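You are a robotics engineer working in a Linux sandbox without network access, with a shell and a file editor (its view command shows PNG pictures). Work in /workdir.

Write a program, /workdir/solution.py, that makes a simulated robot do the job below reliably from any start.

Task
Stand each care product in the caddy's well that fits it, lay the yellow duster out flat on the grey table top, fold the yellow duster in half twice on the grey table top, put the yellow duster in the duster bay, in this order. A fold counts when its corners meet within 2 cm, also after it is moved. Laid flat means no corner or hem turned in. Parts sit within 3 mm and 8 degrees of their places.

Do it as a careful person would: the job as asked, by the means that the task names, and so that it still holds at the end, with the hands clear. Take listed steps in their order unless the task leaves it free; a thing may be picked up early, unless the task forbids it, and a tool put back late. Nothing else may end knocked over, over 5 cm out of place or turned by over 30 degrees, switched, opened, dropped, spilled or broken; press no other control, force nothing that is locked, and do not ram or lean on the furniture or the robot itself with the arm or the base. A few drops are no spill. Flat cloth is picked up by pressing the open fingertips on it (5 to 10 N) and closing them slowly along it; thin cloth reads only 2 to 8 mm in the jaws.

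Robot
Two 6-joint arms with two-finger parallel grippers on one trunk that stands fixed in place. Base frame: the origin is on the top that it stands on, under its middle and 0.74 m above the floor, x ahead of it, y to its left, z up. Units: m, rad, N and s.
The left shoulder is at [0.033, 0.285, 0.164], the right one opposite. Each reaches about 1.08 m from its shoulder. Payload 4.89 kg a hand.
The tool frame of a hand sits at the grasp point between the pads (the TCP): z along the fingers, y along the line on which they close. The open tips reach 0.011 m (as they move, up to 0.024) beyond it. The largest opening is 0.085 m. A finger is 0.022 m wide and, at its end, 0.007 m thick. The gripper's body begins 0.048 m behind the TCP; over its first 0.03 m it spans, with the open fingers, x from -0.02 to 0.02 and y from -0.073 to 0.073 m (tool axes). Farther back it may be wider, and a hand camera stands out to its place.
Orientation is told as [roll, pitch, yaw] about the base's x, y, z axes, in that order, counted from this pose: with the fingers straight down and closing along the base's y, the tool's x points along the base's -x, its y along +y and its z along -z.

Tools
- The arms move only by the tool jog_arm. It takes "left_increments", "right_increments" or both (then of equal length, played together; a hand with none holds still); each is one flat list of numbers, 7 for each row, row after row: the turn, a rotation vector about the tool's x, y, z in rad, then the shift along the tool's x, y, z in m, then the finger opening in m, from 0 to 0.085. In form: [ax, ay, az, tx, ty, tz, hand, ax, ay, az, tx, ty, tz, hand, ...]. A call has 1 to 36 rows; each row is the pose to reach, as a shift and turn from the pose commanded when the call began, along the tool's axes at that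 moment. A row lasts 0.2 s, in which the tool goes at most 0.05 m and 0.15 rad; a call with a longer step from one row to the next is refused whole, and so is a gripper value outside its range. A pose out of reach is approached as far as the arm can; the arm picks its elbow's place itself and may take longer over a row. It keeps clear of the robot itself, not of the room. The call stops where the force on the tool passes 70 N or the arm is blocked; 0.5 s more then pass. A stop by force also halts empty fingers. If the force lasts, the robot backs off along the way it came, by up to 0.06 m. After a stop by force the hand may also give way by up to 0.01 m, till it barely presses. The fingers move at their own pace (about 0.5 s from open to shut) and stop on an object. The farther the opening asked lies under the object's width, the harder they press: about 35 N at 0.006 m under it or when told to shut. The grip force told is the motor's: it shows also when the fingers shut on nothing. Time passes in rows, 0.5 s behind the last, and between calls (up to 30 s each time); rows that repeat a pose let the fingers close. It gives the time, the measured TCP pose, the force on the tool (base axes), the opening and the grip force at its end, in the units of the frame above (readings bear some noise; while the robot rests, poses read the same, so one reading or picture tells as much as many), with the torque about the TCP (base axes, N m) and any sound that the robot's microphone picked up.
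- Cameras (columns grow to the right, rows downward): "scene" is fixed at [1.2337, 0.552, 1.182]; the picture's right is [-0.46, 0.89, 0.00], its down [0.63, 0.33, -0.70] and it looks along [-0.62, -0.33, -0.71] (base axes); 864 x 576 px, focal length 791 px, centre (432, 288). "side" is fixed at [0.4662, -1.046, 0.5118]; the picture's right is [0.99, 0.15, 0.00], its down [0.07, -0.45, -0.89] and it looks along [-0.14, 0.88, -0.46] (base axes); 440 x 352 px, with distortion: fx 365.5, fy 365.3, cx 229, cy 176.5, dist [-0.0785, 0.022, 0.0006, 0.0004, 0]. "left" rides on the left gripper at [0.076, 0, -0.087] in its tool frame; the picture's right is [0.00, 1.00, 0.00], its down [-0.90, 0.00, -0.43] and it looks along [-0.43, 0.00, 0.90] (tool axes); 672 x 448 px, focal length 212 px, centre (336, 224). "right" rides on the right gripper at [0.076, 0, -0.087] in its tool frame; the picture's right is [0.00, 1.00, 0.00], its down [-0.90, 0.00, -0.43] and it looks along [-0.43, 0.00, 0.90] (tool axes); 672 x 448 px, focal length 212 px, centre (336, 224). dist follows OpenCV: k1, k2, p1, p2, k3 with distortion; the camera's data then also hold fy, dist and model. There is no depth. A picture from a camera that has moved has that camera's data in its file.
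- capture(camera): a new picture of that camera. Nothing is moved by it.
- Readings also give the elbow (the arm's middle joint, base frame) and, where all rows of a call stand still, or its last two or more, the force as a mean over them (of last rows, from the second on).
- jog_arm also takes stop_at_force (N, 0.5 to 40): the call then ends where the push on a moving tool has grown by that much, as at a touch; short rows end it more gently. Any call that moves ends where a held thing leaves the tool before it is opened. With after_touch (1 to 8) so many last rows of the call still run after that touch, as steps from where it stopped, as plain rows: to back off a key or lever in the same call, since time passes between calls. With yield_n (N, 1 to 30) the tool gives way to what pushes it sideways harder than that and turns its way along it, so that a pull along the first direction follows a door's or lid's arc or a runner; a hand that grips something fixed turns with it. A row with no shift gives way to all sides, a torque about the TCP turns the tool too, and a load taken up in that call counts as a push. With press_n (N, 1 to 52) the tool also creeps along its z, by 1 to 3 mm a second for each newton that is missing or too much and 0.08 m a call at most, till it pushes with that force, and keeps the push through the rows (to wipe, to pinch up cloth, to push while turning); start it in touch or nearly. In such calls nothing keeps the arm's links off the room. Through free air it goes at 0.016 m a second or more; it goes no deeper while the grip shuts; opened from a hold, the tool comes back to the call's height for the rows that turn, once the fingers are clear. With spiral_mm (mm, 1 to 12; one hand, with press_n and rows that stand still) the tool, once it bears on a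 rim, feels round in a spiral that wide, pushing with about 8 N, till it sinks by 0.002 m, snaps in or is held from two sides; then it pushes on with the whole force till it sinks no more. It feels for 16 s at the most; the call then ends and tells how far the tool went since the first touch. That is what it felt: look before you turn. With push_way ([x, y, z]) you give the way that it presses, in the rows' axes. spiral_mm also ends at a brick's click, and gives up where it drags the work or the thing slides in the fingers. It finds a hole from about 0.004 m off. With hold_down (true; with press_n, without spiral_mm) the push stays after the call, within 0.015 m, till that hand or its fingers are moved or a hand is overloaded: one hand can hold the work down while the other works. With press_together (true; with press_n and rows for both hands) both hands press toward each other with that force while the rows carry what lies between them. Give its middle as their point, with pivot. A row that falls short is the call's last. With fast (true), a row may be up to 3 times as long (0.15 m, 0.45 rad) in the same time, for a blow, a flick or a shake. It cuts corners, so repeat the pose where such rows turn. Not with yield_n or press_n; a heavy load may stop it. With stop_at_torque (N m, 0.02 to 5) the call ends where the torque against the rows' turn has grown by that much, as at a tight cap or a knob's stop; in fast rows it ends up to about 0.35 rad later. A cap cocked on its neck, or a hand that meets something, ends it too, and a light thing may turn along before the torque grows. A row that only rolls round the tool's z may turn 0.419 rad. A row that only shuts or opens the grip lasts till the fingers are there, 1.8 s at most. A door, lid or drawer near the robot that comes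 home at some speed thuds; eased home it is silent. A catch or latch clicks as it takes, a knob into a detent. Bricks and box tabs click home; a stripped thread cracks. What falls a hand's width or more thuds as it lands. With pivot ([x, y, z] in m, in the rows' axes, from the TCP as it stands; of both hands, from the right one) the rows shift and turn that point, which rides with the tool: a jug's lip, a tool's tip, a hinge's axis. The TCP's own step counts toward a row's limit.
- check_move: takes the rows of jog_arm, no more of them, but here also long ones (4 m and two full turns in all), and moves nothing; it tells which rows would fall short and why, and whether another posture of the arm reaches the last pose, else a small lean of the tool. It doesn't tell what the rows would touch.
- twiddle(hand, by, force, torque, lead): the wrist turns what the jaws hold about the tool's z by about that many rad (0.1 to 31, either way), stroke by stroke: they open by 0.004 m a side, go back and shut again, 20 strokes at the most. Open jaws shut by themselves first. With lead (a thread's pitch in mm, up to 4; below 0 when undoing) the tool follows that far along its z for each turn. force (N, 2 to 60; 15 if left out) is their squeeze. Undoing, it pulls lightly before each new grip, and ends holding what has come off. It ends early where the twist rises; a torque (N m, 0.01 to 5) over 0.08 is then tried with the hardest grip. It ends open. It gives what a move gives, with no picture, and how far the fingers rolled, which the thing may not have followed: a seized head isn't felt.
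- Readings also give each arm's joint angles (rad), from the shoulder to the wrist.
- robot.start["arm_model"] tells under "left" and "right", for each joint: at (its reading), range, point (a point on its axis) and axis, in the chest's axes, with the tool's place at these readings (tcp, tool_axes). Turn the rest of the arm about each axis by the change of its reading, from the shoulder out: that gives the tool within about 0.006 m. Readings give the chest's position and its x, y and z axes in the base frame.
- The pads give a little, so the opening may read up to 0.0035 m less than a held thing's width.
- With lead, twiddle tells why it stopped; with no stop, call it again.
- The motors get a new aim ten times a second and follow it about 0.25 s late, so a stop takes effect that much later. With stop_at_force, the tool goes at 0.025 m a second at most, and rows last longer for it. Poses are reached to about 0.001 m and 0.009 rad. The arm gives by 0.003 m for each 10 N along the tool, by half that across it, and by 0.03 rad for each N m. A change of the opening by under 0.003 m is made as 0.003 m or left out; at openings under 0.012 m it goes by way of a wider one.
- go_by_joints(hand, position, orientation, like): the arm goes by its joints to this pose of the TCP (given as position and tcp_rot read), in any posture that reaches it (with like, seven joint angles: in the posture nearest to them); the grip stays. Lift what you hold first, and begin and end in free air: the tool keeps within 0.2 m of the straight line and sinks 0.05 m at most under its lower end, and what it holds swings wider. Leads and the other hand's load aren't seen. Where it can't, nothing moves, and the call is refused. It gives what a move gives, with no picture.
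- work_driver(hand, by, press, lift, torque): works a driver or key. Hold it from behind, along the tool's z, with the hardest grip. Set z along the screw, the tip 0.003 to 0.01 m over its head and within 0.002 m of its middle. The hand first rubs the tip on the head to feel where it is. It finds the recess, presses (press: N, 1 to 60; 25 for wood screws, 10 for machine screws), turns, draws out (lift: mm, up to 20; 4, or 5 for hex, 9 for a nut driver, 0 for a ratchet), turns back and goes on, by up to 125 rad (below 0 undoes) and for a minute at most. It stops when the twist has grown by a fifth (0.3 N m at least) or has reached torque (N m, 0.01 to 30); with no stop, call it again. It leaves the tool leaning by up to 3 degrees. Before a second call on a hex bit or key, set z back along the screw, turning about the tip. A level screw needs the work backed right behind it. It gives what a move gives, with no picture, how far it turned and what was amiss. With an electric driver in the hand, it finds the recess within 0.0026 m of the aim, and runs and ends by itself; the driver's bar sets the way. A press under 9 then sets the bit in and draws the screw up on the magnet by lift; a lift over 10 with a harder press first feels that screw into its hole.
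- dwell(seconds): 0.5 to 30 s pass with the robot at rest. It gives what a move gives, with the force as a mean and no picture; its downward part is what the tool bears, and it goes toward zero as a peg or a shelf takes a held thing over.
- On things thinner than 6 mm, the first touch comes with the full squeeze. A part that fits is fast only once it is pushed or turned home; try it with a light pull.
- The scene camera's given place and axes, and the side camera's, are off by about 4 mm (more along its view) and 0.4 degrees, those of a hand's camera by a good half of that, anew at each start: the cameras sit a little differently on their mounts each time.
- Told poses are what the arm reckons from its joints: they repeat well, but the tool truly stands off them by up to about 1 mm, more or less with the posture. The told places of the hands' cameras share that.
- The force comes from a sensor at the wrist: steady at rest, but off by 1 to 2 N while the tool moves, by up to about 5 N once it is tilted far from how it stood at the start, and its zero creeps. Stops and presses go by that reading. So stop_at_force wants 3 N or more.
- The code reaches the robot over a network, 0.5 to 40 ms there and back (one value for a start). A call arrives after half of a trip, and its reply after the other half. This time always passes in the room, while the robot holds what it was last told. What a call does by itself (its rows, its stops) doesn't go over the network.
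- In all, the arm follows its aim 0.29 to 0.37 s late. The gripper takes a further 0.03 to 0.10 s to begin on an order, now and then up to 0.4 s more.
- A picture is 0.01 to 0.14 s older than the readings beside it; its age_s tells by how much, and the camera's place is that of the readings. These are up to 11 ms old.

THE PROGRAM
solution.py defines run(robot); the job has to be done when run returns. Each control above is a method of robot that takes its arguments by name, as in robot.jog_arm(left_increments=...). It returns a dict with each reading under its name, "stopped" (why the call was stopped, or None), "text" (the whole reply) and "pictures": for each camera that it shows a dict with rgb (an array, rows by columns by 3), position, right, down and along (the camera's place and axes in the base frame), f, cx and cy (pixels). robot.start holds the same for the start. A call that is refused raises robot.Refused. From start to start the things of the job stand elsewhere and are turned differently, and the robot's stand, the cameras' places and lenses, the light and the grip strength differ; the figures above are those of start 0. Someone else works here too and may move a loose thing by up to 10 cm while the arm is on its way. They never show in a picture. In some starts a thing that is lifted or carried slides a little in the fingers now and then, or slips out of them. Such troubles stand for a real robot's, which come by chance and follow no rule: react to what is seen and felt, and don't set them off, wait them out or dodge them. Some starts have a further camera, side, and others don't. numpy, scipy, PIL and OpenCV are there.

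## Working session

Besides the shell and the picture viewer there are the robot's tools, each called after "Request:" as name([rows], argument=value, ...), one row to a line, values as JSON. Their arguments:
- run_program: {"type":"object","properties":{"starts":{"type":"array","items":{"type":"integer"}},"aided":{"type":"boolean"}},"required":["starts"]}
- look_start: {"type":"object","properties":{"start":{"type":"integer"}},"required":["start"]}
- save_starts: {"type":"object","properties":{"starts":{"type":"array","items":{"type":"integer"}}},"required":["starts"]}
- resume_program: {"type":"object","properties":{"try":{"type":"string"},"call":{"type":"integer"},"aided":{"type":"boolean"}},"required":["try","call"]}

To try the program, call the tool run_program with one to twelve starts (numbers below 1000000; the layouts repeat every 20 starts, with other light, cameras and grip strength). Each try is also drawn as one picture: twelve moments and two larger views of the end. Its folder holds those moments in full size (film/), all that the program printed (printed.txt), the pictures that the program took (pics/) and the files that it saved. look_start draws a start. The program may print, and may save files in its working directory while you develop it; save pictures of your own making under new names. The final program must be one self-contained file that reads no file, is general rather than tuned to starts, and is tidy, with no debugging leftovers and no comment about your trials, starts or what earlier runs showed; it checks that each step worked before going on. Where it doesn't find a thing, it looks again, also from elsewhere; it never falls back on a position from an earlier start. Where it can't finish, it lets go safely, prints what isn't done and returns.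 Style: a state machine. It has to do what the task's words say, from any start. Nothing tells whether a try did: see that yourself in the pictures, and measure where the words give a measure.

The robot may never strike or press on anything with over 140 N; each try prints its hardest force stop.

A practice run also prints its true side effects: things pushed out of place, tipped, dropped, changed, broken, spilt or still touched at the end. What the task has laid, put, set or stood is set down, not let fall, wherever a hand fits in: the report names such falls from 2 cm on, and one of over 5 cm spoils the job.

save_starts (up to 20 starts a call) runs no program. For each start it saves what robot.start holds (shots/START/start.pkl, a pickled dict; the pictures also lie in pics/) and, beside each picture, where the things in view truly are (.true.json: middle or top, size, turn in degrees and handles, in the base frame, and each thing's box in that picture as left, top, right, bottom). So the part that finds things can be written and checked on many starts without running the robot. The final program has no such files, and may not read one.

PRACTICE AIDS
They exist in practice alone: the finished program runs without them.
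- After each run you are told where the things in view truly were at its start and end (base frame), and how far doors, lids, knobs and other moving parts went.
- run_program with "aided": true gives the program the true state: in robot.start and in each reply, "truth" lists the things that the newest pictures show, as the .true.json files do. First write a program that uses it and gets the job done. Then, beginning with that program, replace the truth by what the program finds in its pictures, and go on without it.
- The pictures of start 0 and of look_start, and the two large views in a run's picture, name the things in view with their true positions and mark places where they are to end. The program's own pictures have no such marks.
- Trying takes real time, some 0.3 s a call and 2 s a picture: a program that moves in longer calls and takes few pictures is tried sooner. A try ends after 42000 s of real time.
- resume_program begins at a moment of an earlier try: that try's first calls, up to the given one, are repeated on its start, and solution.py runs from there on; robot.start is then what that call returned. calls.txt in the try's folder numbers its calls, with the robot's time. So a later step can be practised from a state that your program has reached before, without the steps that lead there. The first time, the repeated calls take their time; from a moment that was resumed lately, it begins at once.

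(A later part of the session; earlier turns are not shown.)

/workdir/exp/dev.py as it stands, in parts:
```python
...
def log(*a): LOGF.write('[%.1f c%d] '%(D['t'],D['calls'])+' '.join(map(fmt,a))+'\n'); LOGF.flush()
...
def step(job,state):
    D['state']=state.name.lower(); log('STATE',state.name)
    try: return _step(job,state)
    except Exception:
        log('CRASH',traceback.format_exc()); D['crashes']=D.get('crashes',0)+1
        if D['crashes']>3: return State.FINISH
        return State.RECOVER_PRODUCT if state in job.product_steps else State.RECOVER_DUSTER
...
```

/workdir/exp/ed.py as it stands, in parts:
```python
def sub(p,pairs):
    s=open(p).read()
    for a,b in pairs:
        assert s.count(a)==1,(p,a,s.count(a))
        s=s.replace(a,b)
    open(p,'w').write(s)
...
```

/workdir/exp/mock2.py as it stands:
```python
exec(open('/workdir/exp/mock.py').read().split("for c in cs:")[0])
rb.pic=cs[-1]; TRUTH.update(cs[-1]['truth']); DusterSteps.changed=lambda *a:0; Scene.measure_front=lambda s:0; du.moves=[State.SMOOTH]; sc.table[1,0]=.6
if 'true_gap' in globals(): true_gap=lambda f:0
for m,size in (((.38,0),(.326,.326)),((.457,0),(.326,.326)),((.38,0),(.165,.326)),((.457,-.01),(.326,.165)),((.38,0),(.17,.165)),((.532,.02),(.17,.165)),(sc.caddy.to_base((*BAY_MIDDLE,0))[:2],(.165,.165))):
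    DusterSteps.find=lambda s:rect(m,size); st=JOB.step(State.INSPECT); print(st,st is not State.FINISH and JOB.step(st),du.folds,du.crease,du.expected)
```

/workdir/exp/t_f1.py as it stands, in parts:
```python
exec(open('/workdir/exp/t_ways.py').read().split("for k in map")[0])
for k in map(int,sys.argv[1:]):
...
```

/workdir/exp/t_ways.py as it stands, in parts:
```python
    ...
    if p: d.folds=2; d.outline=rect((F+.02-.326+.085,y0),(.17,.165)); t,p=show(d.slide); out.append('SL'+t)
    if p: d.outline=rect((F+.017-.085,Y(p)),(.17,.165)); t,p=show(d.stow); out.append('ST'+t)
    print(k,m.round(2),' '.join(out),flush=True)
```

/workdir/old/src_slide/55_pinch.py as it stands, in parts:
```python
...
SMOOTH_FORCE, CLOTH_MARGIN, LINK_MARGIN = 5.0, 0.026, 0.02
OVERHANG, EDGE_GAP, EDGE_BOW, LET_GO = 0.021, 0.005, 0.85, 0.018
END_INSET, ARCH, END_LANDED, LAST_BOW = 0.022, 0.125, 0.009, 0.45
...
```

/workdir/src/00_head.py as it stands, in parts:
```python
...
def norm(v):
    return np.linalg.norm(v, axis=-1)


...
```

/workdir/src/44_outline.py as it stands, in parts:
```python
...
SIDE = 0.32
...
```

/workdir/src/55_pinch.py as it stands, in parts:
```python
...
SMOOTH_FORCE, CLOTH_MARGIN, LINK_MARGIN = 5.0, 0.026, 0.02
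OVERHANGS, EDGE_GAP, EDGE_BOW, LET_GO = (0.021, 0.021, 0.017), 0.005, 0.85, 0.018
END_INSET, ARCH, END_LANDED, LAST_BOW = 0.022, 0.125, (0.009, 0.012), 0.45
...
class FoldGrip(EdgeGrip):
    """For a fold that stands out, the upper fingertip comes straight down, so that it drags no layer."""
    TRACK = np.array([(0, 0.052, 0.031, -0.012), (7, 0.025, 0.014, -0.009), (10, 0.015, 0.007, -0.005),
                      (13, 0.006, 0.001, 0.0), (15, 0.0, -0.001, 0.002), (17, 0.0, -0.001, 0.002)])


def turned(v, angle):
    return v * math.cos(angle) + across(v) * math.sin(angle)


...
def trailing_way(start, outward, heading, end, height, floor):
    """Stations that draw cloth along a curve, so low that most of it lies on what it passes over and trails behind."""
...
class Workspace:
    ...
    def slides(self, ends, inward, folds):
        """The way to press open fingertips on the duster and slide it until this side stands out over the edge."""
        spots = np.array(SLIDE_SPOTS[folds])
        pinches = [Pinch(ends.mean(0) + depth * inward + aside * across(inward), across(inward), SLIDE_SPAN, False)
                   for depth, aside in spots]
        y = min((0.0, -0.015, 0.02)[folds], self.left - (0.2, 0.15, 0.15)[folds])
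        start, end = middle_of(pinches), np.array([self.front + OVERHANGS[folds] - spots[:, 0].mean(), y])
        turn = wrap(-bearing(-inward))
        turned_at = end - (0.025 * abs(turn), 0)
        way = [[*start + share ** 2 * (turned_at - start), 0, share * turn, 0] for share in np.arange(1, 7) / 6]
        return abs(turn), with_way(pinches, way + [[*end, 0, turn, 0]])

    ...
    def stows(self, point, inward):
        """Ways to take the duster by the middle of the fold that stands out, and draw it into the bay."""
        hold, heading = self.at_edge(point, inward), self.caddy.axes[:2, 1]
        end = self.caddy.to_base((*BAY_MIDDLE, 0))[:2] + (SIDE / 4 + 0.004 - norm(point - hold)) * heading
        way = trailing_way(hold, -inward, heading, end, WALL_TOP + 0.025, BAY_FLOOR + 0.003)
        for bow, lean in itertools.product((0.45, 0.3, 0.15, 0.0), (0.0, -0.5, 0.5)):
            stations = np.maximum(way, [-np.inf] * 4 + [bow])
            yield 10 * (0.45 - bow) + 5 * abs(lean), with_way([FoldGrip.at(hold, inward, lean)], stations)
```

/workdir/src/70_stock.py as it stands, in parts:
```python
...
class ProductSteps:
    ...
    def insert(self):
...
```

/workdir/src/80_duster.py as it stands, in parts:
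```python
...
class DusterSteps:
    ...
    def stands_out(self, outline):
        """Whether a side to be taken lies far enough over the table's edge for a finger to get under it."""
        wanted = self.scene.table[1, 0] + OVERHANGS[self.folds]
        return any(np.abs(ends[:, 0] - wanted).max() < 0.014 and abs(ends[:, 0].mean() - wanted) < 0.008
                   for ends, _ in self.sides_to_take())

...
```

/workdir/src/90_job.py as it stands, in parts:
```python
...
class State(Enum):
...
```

View /workdir/v/g.png

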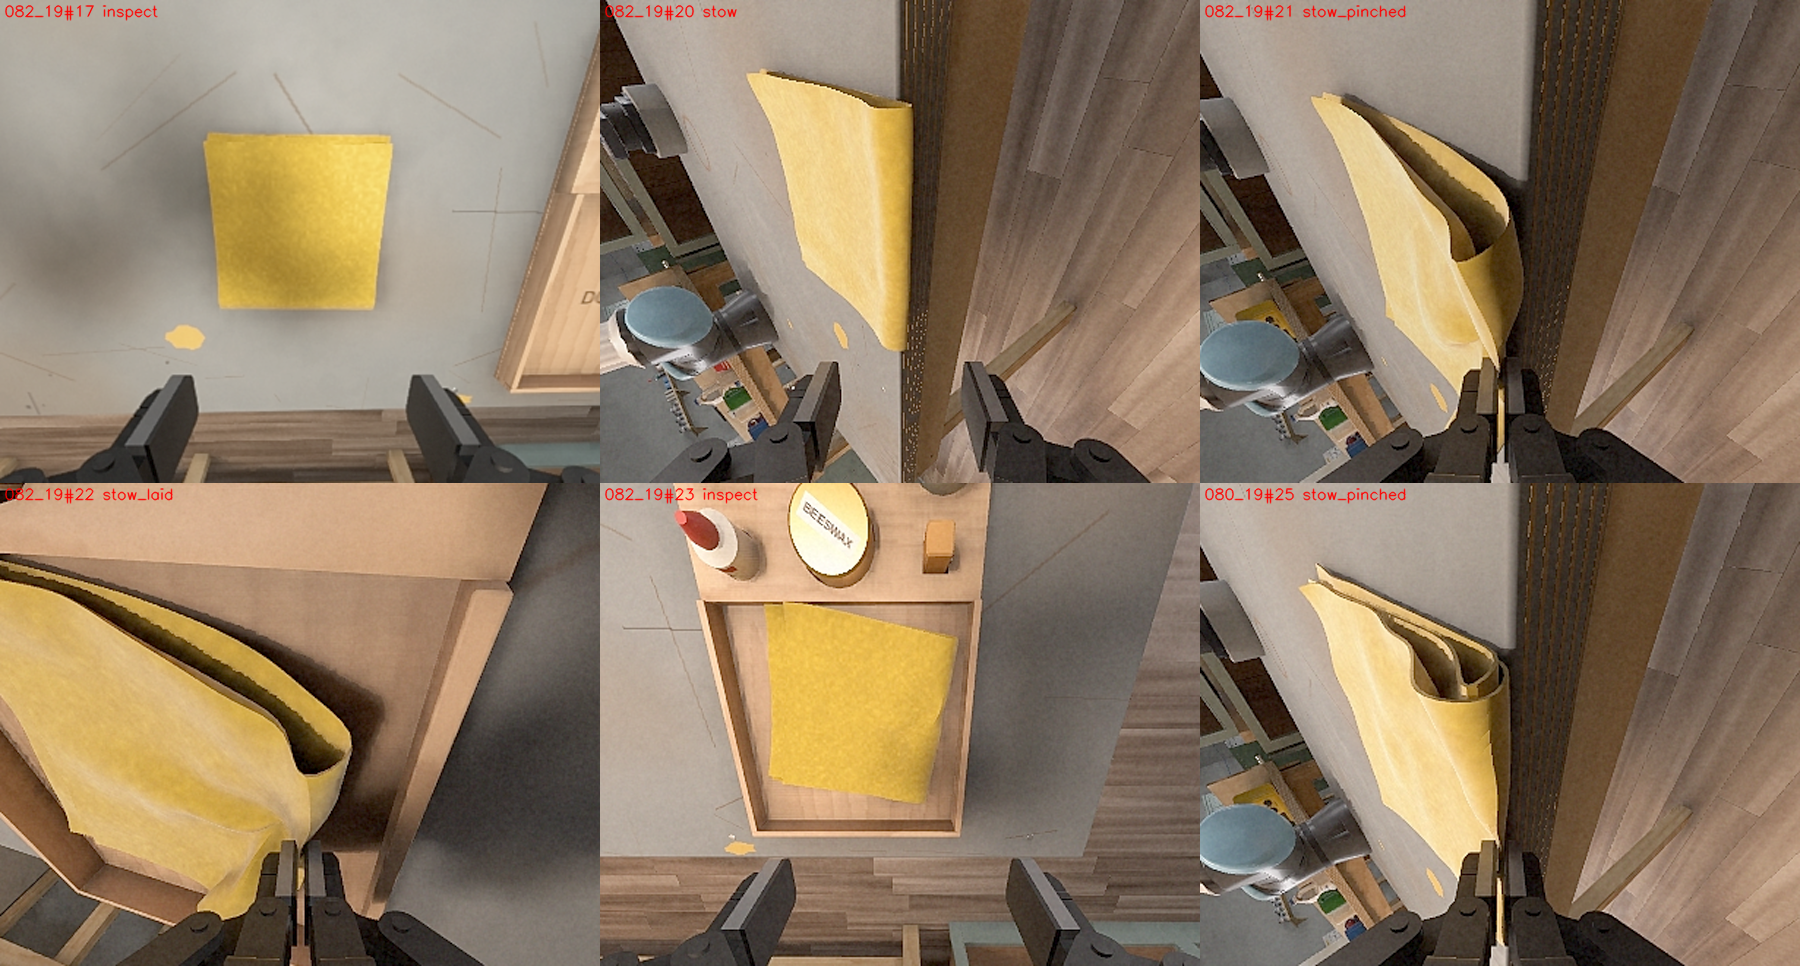

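```bash
cd /workdir && python3 - <<'E'
import sys; sys.path.insert(0,'exp')
from ed import *
sub('src/55_pinch.py',[('''    TRACK = np.array([(0, 0.052, 0.031, -0.012), (7, 0.025, 0.014, -0.009), (10, 0.015, 0.007, -0.005),
                      (13, 0.006, 0.001, 0.0), (15, 0.0, -0.001, 0.002), (17, 0.0, -0.001, 0.002)])
''','''    TRACK = np.array([(0, 0.056, 0.035, -0.02), (7, 0.031, 0.018, -0.017), (10, 0.018, 0.01, -0.012),
                      (13, 0.007, 0.004, -0.004), (15, 0.0, 0.002, 0.0), (17, 0.0, 0.002, 0.0)])
'''),('OVERHANGS, EDGE_GAP, EDGE_BOW, LET_GO = (0.021, 0.021, 0.017),','OVERHANG, EDGE_GAP, EDGE_BOW, LET_GO = 0.021,'),
('OVERHANGS[folds]','OVERHANG'),
('(SIDE / 4 + 0.004 - norm(point - hold))','(SIDE / 4 + 0.006 - norm(point - hold))'),
('trailing_way(hold, -inward, heading, end,','trailing_way(hold, -inward, turned(heading, 0.09), end,'),
])
sub('src/80_duster.py',[('OVERHANGS[self.folds]','OVERHANG')])
sub('exp/t_ways.py',[('F+.017-.085','F+.021-.085')])
sub('exp/dev.py',[('''    D['state']=state.name.lower(); log('STATE',state.name)
''','''    D['state']=state.name.lower(); log('STATE',state.name)
    if job.duster.folds is not None: D['was_flat']=True
    if os.path.exists('/workdir/exp/CAP') and (state is State.HANG and D.get('was_flat') or job.duster.folds is None and D['t']>float(open('/workdir/exp/CAP').read())):
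        log('CAPPED'); return State.FINISH
''')])
E
echo 560 > exp/CAP; ls exp/TRUST_TRUTH; python3 exp/t_ways.py 2 3 4 6 7 8 9 10 11 13 16 18 1 5; ./build.sh exp/dev.py; PYTHONPATH=$PYTHONPATH:/workdir python3 exp/mock2.py 2>&1 | tail -8; cat src/70_stock.py
```

```text
exp/TRUST_TRUTH
2 [0.38 0.  ] SLrl[0,0|0.58,0.00 t0.0 b0.0] F1rl[0.1,-0.1|0.31,0.00 t0.0 b-0.5] SLlr[0,0|0.46,-0.01 t-1.6 b0.0] F2rl[0.22,-0.22|0.31,-0.02 t0.0 b-0.5] SLr[0|0.58,0.02 t0.0 b0.0] STl[-0.35|0.44,0.40 t1.7 b0.5]
3 [0.38 0.  ] SLrl[0,0|0.58,0.00 t0.0 b0.0] F1rl[0.1,-0.1|0.31,0.00 t0.0 b-0.5] SLlr[0,0|0.46,-0.01 t-1.6 b0.0] F2rl[0.22,-0.22|0.31,-0.02 t0.0 b-0.5] SLr[0|0.58,0.02 t0.0 b0.0] STl[-0.35|0.44,0.40 t1.7 b0.5]
4 [0.38 0.  ] SLrl[0,0|0.58,0.00 t0.0 b0.0] F1rl[0.1,-0.1|0.31,0.00 t0.0 b-0.5] SLlr[0,0|0.46,-0.01 t-1.6 b0.0] F2rl[0.22,-0.22|0.31,-0.02 t0.0 b-0.5] SLr[0|0.58,0.02 t0.0 b0.0] STl[-0.35|0.44,0.50 t1.7 b0.5]
6 [ 0.38 -0.1 ] SLrl[0,0|0.58,-0.08 t0.0 b0.0] F1rl[0.1,-0.1|0.31,-0.08 t0.0 b-0.1] SLlr[0,0|0.46,-0.03 t-1.6 b0.0] F2rl[0.34,-0.34|0.31,-0.03 t0.0 b-0.5] SLr[0|0.58,-0.03 t0.0 b0.0] STr[0.35|0.44,0.30 t1.7 b0.0]
7 [0.38 0.  ] SLrl[0,0|0.58,0.00 t0.0 b0.0] F1rl[0.1,-0.1|0.31,0.00 t0.0 b-0.5] SLlr[0,0|0.46,-0.01 t-1.6 b0.0] F2rl[0.22,-0.22|0.31,-0.02 t0.0 b-0.5] SLr[0|0.58,0.02 t0.0 b0.0] STl[-0.35|0.44,0.40 t1.7 b0.5]
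8 [0.38 0.  ] SLrl[0,0|0.58,0.00 t0.0 b0.0] F1rl[0.1,-0.1|0.31,0.00 t0.0 b-0.5] SLlr[0,0|0.46,-0.01 t-1.6 b0.0] F2rl[0.22,-0.22|0.31,-0.02 t0.0 b-0.5] SLr[0|0.58,0.02 t0.0 b0.0] STl[-0.35|0.44,0.40 t1.7 b0.5]
9 [0.38 0.  ] SLrl[0,0|0.58,0.00 t0.0 b0.0] F1rl[0.1,-0.1|0.31,0.00 t0.0 b-0.5] SLlr[0,0|0.46,-0.01 t-1.6 b0.0] F2rl[0.22,-0.22|0.31,-0.02 t0.0 b-0.5] SLr[0|0.58,0.02 t0.0 b0.0] STl[-0.35|0.44,0.50 t1.7 b0.5]
10 [0.38 0.  ] SLrl[0,0|0.58,0.00 t0.0 b0.0] F1rl[0.1,-0.1|0.31,0.00 t0.0 b-0.5] SLlr[0,0|0.46,-0.01 t-1.6 b0.0] F2rl[0.22,-0.22|0.31,-0.02 t0.0 b-0.5] SLr[0|0.58,0.02 t0.0 b0.0] STl[-0.35|0.44,0.50 t1.7 b0.5]
11 [ 0.33 -0.05] SLrl[0,0|0.53,-0.03 t0.0 b0.0] F1rl[-0.02,-0.22|0.26,-0.03 t0.0 b-0.3] SLlr[0,0|0.41,-0.01 t-1.6 b0.0] F2rl[0.22,-0.22|0.26,-0.02 t0.0 b-0.5] SLr[0|0.53,0.02 t0.0 b0.0] STl[0|0.39,0.35 t1.7 b0.5]
13 [0.38 0.  ] SLrl[0,0|0.58,0.00 t0.0 b0.0] F1rl[0.1,-0.1|0.31,0.00 t0.0 b-0.5] SLlr[0,0|0.46,-0.01 t-1.6 b0.0] F2rl[0.22,-0.22|0.31,-0.02 t0.0 b-0.5] SLr[0|0.58,0.02 t0.0 b0.0] STl[-0.35|0.44,0.40 t1.7 b0.5]
16 [0.38 0.  ] SLrl[0,0|0.58,0.00 t0.0 b0.0] F1rl[0.1,-0.1|0.31,0.00 t0.0 b-0.5] SLlr[0,0|0.46,-0.01 t-1.6 b0.0] F2rl[0.22,-0.22|0.31,-0.02 t0.0 b-0.5] SLr[0|0.58,0.02 t0.0 b0.0] STl[-0.35|0.44,0.50 t1.7 b0.5]
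18 [0.38 0.  ] SLrl[0,0|0.58,0.00 t0.0 b0.0] F1rl[0.1,-0.1|0.31,0.00 t0.0 b-0.5] SLlr[0,0|0.46,-0.01 t-1.6 b0.0] F2rl[0.22,-0.22|0.31,-0.02 t0.0 b-0.5] SLr[0|0.58,0.02 t0.0 b0.0] STl[-0.35|0.44,0.50 t1.7 b0.5]
1 [ 0.38 -0.05] SLrl[0,0|0.58,-0.03 t0.0 b0.0] F1rl[0.1,-0.1|0.31,-0.03 t0.0 b-0.3] SLlr[0,0|0.46,-0.01 t-1.6 b0.0] F2rl[0.22,-0.22|0.31,-0.02 t0.0 b-0.5] SLr[0|0.58,0.02 t0.0 b0.0] STl[-0.35|0.44,0.35 t1.7 b0.5]
5 [ 0.38 -0.05] SLrl[0,0|0.58,-0.03 t0.0 b0.0] F1rl[0.1,-0.1|0.31,-0.03 t0.0 b-0.3] SLlr[0,0|0.46,-0.01 t-1.6 b0.0] F2rl[0.22,-0.22|0.31,-0.02 t0.0 b-0.5] SLr[0|0.58,0.02 t0.0 b0.0] STl[-0.35|0.44,0.35 t1.7 b0.5]
State.SLIDE State.INSPECT 0 [0. 0.] [ 4.61000000e-01 -6.24500451e-17]
State.FOLD State.INSPECT 1 [ 1. -0.] [0.37000561 0.00428352]
State.SLIDE State.INSPECT 1 [ 6.123234e-17 -1.000000e+00] [ 0.4585 -0.015 ]
State.FOLD State.INSPECT 2 [ 1. -0.] [ 0.37364716 -0.00975   ]
State.SLIDE State.INSPECT 2 [1. 0.] [0.536 0.02 ]
State.STOW State.INSPECT 2 [0. 1.] [0.43306226 0.48049151]
State.FINISH False 2 [0. 1.] [0.44175 0.42975]
# ---------------------------------------------------------------- the steps for the products

CADDY_VIEWS = make_pose([[0.48, 0.33, 0.30], [0.42, 0.45, 0.40], [0.42, 0.20, 0.40]], 0.0, 0.15)
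TABLE_VIEWS = np.array([[0.52, -0.28, 0.26, 0.0, 0.1, 0], [0.36, -0.28, 0.26, 0.0, 0.45, 0], [0.42, -0.10, 0.26, 0.3, 0.3, 0]])
SEARCH_POINTS = ((0.42, -0.15), (0.24, -0.42), (0.22, -0.15), (0.42, -0.42), (0.42, 0.15), (0.2, 0.12),
                 (0.42, 0.42), (0.24, 0.45), (0.08, -0.14), (0.08, 0.16), (0.16, -0.56))
ODD_RESTS = ((math.pi / 2, 0.012), (1.15, 0), (0.75, 0), (0.35, 0), (math.pi / 2, 0.028))
SQUEEZE, LIFT = 0.005, 0.08
WELL_DEPTH = BLOCK_TOP - WELL_FLOOR


class ProductSteps:
    """The states that bring the products into their wells."""

    def __init__(self, hands, scene):
        self.hands, self.scene = hands, scene
        self.transfer = self.grip = None
        self.tries = Counter()

    def survey(self):
        hands, scene = self.hands, self.scene
        hands.parked["right"] = PARKING["right"][-1]
        for view in CADDY_VIEWS:
            hands.arrange({"left": view, "right": TABLE_VIEWS[0]}, [], lowest=0.16)
            caddy, met = find_caddy([scene.see("left")])
            if met > 0.45:
                break
        else:
            raise Trouble("the caddy was not found")
        scene.caddy, pictures = caddy, [scene.see("right")]
        scene.calibrate("left")
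        for view in TABLE_VIEWS[1:]:
            hands.arrange({"right": view}, scene.things())
            pictures.append(scene.see("right"))
        scene.calibrate("right")
        for picture in pictures:
            picture.remount(scene.mounts["right"])
        scene.table = find_table(pictures)
        scene.find(pictures)
        return State.SEARCH

    def search(self):
        """Look for the missing products: where they were last seen, then all over the table, then from other sides."""
        scene, pictures = self.scene, []
        lost = [kind for kind in scene.missing if kind in scene.last_seen][:1]
        views = [(scene.last_seen[kind][:2], side, side == 2 and self.tries[kind, "touched"])
                 for kind in lost for side in range(3)]
        views += [(point, side, side) for side in range(2) for point in SEARCH_POINTS]
        for point, side, thorough in views:
            if not scene.missing:
                break
            try:
                pictures.append(scene.look_at(at_height(point, 0.0), 0.33, side))
            except Trouble:
                continue
            if norm(np.subtract(point, scene.caddy.origin[:2])) < 0.2:
                scene.refit_caddy(pictures[-1])
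            scene.review(pictures[-1])
            scene.find(pictures[-2:])
            scene.find(pictures[-2:], math.pi / 2)
            for tilt, rise in ODD_RESTS if thorough else ():
                scene.find(pictures[-3:], tilt, rise, slack=1.0)
        scene.given_up += scene.missing
        return State.CHOOSE

    def choose(self):
        """Plan the next transfer: into a well if that is possible, else to a free spot."""
        hands, scene = self.hands, self.scene
        if scene.missing:
            return State.SEARCH
        hands.choose_parking(scene.things())
        waiting = [scene.loose[kind] for kind in KINDS if kind in scene.loose and self.tries[kind] < 10]
        waiting.sort(key=lambda product: product.upright)
        if not waiting:
            return State.CHECK_WELLS
        for product in waiting:
            kind, things = product.kind, scene.things(product.kind)
            seat = scene.caddy.seat(kind)
            self.transfer = None
            if product.upright and self.leaves_room(seat, waiting):
                self.transfer = plan_transfer(hands, product, [seat], things)
            if not self.transfer and self.tries[kind, "moved"] < 3:
                self.transfer = (plan_transfer(hands, product, scene.free_spots(product), things)
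                                 or plan_transfer(hands, product, self.handier_lies(product), things))
            if self.transfer:
                self.tries[kind] += 1
                return State.PICK
        if hands.out_of_reach:
            hands.out_of_reach.clear()
            return State.CHOOSE
        return State.CHECK_WELLS

    def handier_lies(self, product):
        """Other ways for a fallen product to lie, from which it can be stood up."""
        spots = [] if product.upright else self.scene.free_spots(product, lying=True)[:3]
        for spot, yaw in itertools.product(spots, np.arange(4) * math.pi / 2):
            foot = at_height(spot.origin[:2] - product.kind.height / 2 * direction(yaw), product.origin[2])
            laid = replace(product, origin=foot, yaw=yaw)
            if plan_transfer(self.hands, laid, [spot], self.scene.things(product.kind)):
                yield laid

    def leaves_room(self, seat, waiting):
        """Whether the lower products can still be put in their wells once this one is in."""
        caddy = self.scene.caddy
        things = [caddy, seat, *map(caddy.seat, self.scene.seated)]
        lower = [caddy.seat(other.kind) for other in waiting if KINDS.index(other.kind) < KINDS.index(seat.kind)]
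        return all(any(best_hold(self.hands, "left", other, lean, PLACE_PLAY, things) for lean in STANDING_LEANS[:3])
                   for other in lower)

    def locate(self, product, pictures):
        """Fit the product to be picked to the newest pictures; None if it is not there."""
        scene = self.scene
        score, fitted = rated(pictures, product, scene.products(product.kind), slack=float(not product.upright))
        if score < DOUBTFUL + 0.03:
            scene.forget(product.kind)
            scene.mistaken.append(product)
            return None
        scene.note(fitted)
        return fitted

    def pick(self):
        hands, scene, transfer = self.hands, self.scene, self.transfer
        hand, product, kind = transfer.hand, transfer.product, transfer.product.kind
        opening = roomy_opening(hands, hand, transfer.pick, kind, scene.things(kind))
        hover = moved(transfer.pick, (0, 0, hover_rise(product)))
        hands.arrange({hand: hover}, scene.things(), {hand: opening})

        earlier = [] if product.upright else list(scene.recent)[-2:]
        picture = scene.see(hand)
        scene.review(picture)
        fitted = self.locate(product, earlier + [picture])
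        if scene.missing:
            scene.find([picture])
            return State.CHOOSE
        pose = self.regripped(hand, fitted, transfer.pick)
        column = np.linspace(pose, hover, 4)
        if norm(fitted.middle - product.middle) > 0.008 or hands.gap(hand, column, opening, scene.things(kind)).min() < -0.002:
            return State.CHOOSE

        self.tries[kind, "touched"] += 1
        if hands.move({hand: [moved(pose, z=hover[2] - 0.02), pose]}, stop_at_force=6):
            if hands.pose(hand)[2] > pose[2] + 0.004:
                scene.forget(kind)
                raise Trouble(f"the hand met something on its way to the {kind.name}")
        fitted = self.locate(fitted, [scene.see(hand)] + ([] if product.upright else [picture]))
        if not fitted:
            raise Trouble(f"the {kind.name} is not between the fingers")
        error = self.regripped(hand, fitted, pose) - hands.pose(hand)
        if product.upright and (norm(error[:2]) > 0.002 or abs(error[3]) > 0.04):
            hands.go({hand: hands.aim[hand] + error * (1, 1, 0, 1, 0, 0)})

        hands.grip({hand: kind.width - SQUEEZE})
        self.grip = Grip.of(fitted, hands.pose(hand))
        self.grip.foot[1] = 0.0
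        scene.forget(kind)
        hands.load[hand] = self.grip.balls
        if not self.holding():
            raise Trouble(f"the {kind.name} was not gripped")
        return State.CARRY

    def regripped(self, hand, product, pose):
        """The planned grip, moved to where the product turned out to be."""
        yaw = pose[3]
        if product.kind.square or not product.upright:
            yaw += wrap(product.yaw - yaw, math.pi / 2 if product.upright else math.pi)
        return grip_pose(product, yaw, self.transfer.lean)

    def holding(self):
        return self.grip is not None and -0.0045 < self.hands.width(self.transfer.hand) - self.grip.kind.width < 0.004

    def go_holding(self, path):
        self.hands.go({self.transfer.hand: path})
        if not self.holding():
            raise Trouble(f"the {self.grip.kind.name} has slipped")

    def carry(self):
        hands, scene, transfer = self.hands, self.scene, self.transfer
        hand, goal = transfer.hand, transfer.goal
        for_well = goal.upright and goal.origin[2] > 0
        lifted = moved(hands.aim[hand], (0, 0, LIFT + (0.0 if transfer.product.upright else 0.04)))
        over = moved(transfer.place, LIFT * UP)
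        if goal.upright:
            over = self.grip.pose(at_height(goal.origin, 0.125 if for_well else LIFT), transfer.place[3])
        if self.grip.product(hands.aim[hand]).origin[2] < 0.07:
            self.go_holding(lifted)
        way = hands.route(hand, over, scene.things(), lowest=min(hands.aim[hand][2], over[2]))
        if way is None:
            hands.out_of_reach.append((hand, over))
            raise Trouble(f"no clear way for the {goal.kind.name}")
        self.go_holding(way)
        return State.INSERT if for_well else State.SET_DOWN

    def measure_grip(self):
        """See how the product sits in the fingers now; gives the picture and the product."""
        hand = self.transfer.hand
        picture, pose = self.scene.see(hand), self.hands.pose(hand)
        met, product = fit_held(picture, self.grip.product(pose), self.scene.products())
        if met > 0.5:
            self.grip = Grip.of(product, pose)
        return picture, self.grip.product(pose)

    def aim_at(self, foot, yaw):
        """The aim that brings the held product upright onto this point, as the hand now reads."""
        hand = self.transfer.hand
        return self.hands.aim[hand] + self.grip.pose(foot, yaw) - self.hands.pose(hand)

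    def insert(self):
        hands, scene, transfer = self.hands, self.scene, self.transfer
        hand, kind, yaw = transfer.hand, self.grip.kind, transfer.place[3]
        picture, held = self.measure_grip()
        scene.refit_caddy(picture, [held])
        if norm(scene.caddy.seat(kind).origin - transfer.goal.origin) > 0.006:
            return self.redirect([scene.caddy.seat(kind)])
        for attempt in range(3):
            self.go_holding(self.aim_at(at_height(scene.caddy.seat(kind).origin, BLOCK_TOP + 0.028), yaw))
            picture, held = self.measure_grip()
            if not scene.refit_caddy(picture, [held]):
                raise Trouble("the wells do not show")
            if kind.square:
                yaw += wrap(scene.caddy.yaw - yaw, math.pi / 2)
            home = self.aim_at(scene.caddy.seat(kind).origin, yaw)
            if self.lower_into_well(home):
                return self.let_go()
        raise Trouble(f"the {kind.name} does not go into its well")

    def lower_into_well(self, home):
        """Lower the product until it bears on something, feel for the well if that is the rim."""
        hands, hand = self.hands, self.transfer.hand
        down = (-UP @ tool_axes(home)).tolist()

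        def height():
            if not self.holding():
                raise Trouble(f"the {self.grip.kind.name} has slipped")
            return hands.pose(hand)[2] - home[2]

        self.go_holding(moved(home, (0, 0, WELL_DEPTH + 0.014)))
        hands.move({hand: moved(home, (0, 0, -0.008))}, stop_at_force=8)
        if height() > 0.011:
            hands.play({hand: [hands.aim[hand]] * 2}, press_n=8, spiral_mm=3, push_way=down)
        if 0.005 < height() < 0.017:
            hands.play({hand: [hands.aim[hand]] * 5}, press_n=14, push_way=down)
        return height() < 0.012

    def set_down(self):
        hands, hand, goal = self.hands, self.transfer.hand, self.transfer.goal
        self.tries[goal.kind, "moved"] += 1
        home = self.transfer.place
        if goal.upright:
            self.measure_grip()
            home = self.aim_at(goal.origin, home[3])
        self.go_holding(moved(home, (0, 0, 0.02)))
        hands.move({hand: moved(home, (0, 0, -0.012))}, stop_at_force=5)
        return self.let_go()

    def let_go(self):
        """Open the hand, draw it up, and see that the product stands where it was put."""
        hands, scene, hand, kind = self.hands, self.scene, self.transfer.hand, self.grip.kind
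        product = self.grip.product(hands.pose(hand))
        in_well = scene.caddy.footprint(product.origin) < 0
        hands.grip({hand: min(OPEN, kind.width + PLACE_PLAY)})
        self.grip = hands.load[hand] = None
        stood = scene.caddy.seat(kind) if in_well else Product(kind, at_height(product.origin, 0.0), product.yaw)
        scene.note(stood if self.transfer.goal.upright else self.transfer.goal)
        hands.go({hand: moved(hands.aim[hand], (0, 0, 0.11))})
        picture = scene.see(hand)
        if in_well:
            scene.refit_caddy(picture)
        scene.review(picture)
        return State.CHOOSE

    def redirect(self, goals):
        """Give the held product another goal, the first of these that can be reached."""
        for goal in goals:
            place = best_hold(self.hands, self.transfer.hand, goal, self.grip.lean, PLACE_PLAY, self.scene.things())
            if place:
                self.transfer = replace(self.transfer, goal=goal, place=place[1])
                return State.CARRY
        raise Trouble(f"no place for the {self.grip.kind.name}")

    def recover(self):
        """After trouble: stand a product that is still held on the table, or look for one that fell."""
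        hands, scene = self.hands, self.scene
        if self.holding():
            held = self.grip.product(hands.pose(self.transfer.hand))
            return self.redirect(scene.free_spots(held) + [self.transfer.product])
        if self.grip:
            scene.last_seen[self.grip.kind] = hands.pose(self.transfer.hand)[:3]
            self.release_crooked(self.transfer.hand)
        self.grip, hands.load = None, dict.fromkeys(HANDS)
        hands.rise(0.17)
        scene.recent = deque(list(scene.recent)[-4:], maxlen=8)
        return State.CHOOSE if scene.table is not None else State.SURVEY

    def release_crooked(self, hand):
        """Set down and let go what sits in the fingers in some unplanned way."""
        hands = self.hands
        if hands.width(hand) > hands.opening[hand] + 0.002 and hands.reading[f"{hand}_gripper_force"] > 5:
            hands.move({hand: moved(hands.aim[hand], z=0.01)}, stop_at_force=5)
            hands.grip({hand: min(OPEN, hands.width(hand) + 0.02)})

    def check_wells(self):
        """Look at the caddy aslant and see that each product stands in its well."""
        scene = self.scene
        self.tries["check"] += 1
        picture = scene.look_at(scene.caddy.to_base(0.05 * UP), 0.27, self.tries["check"])
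        scene.refit_caddy(picture)
        scene.review(picture)
        return State.SEARCH if scene.missing and self.tries["check"] < 4 else State.INSPECT
```

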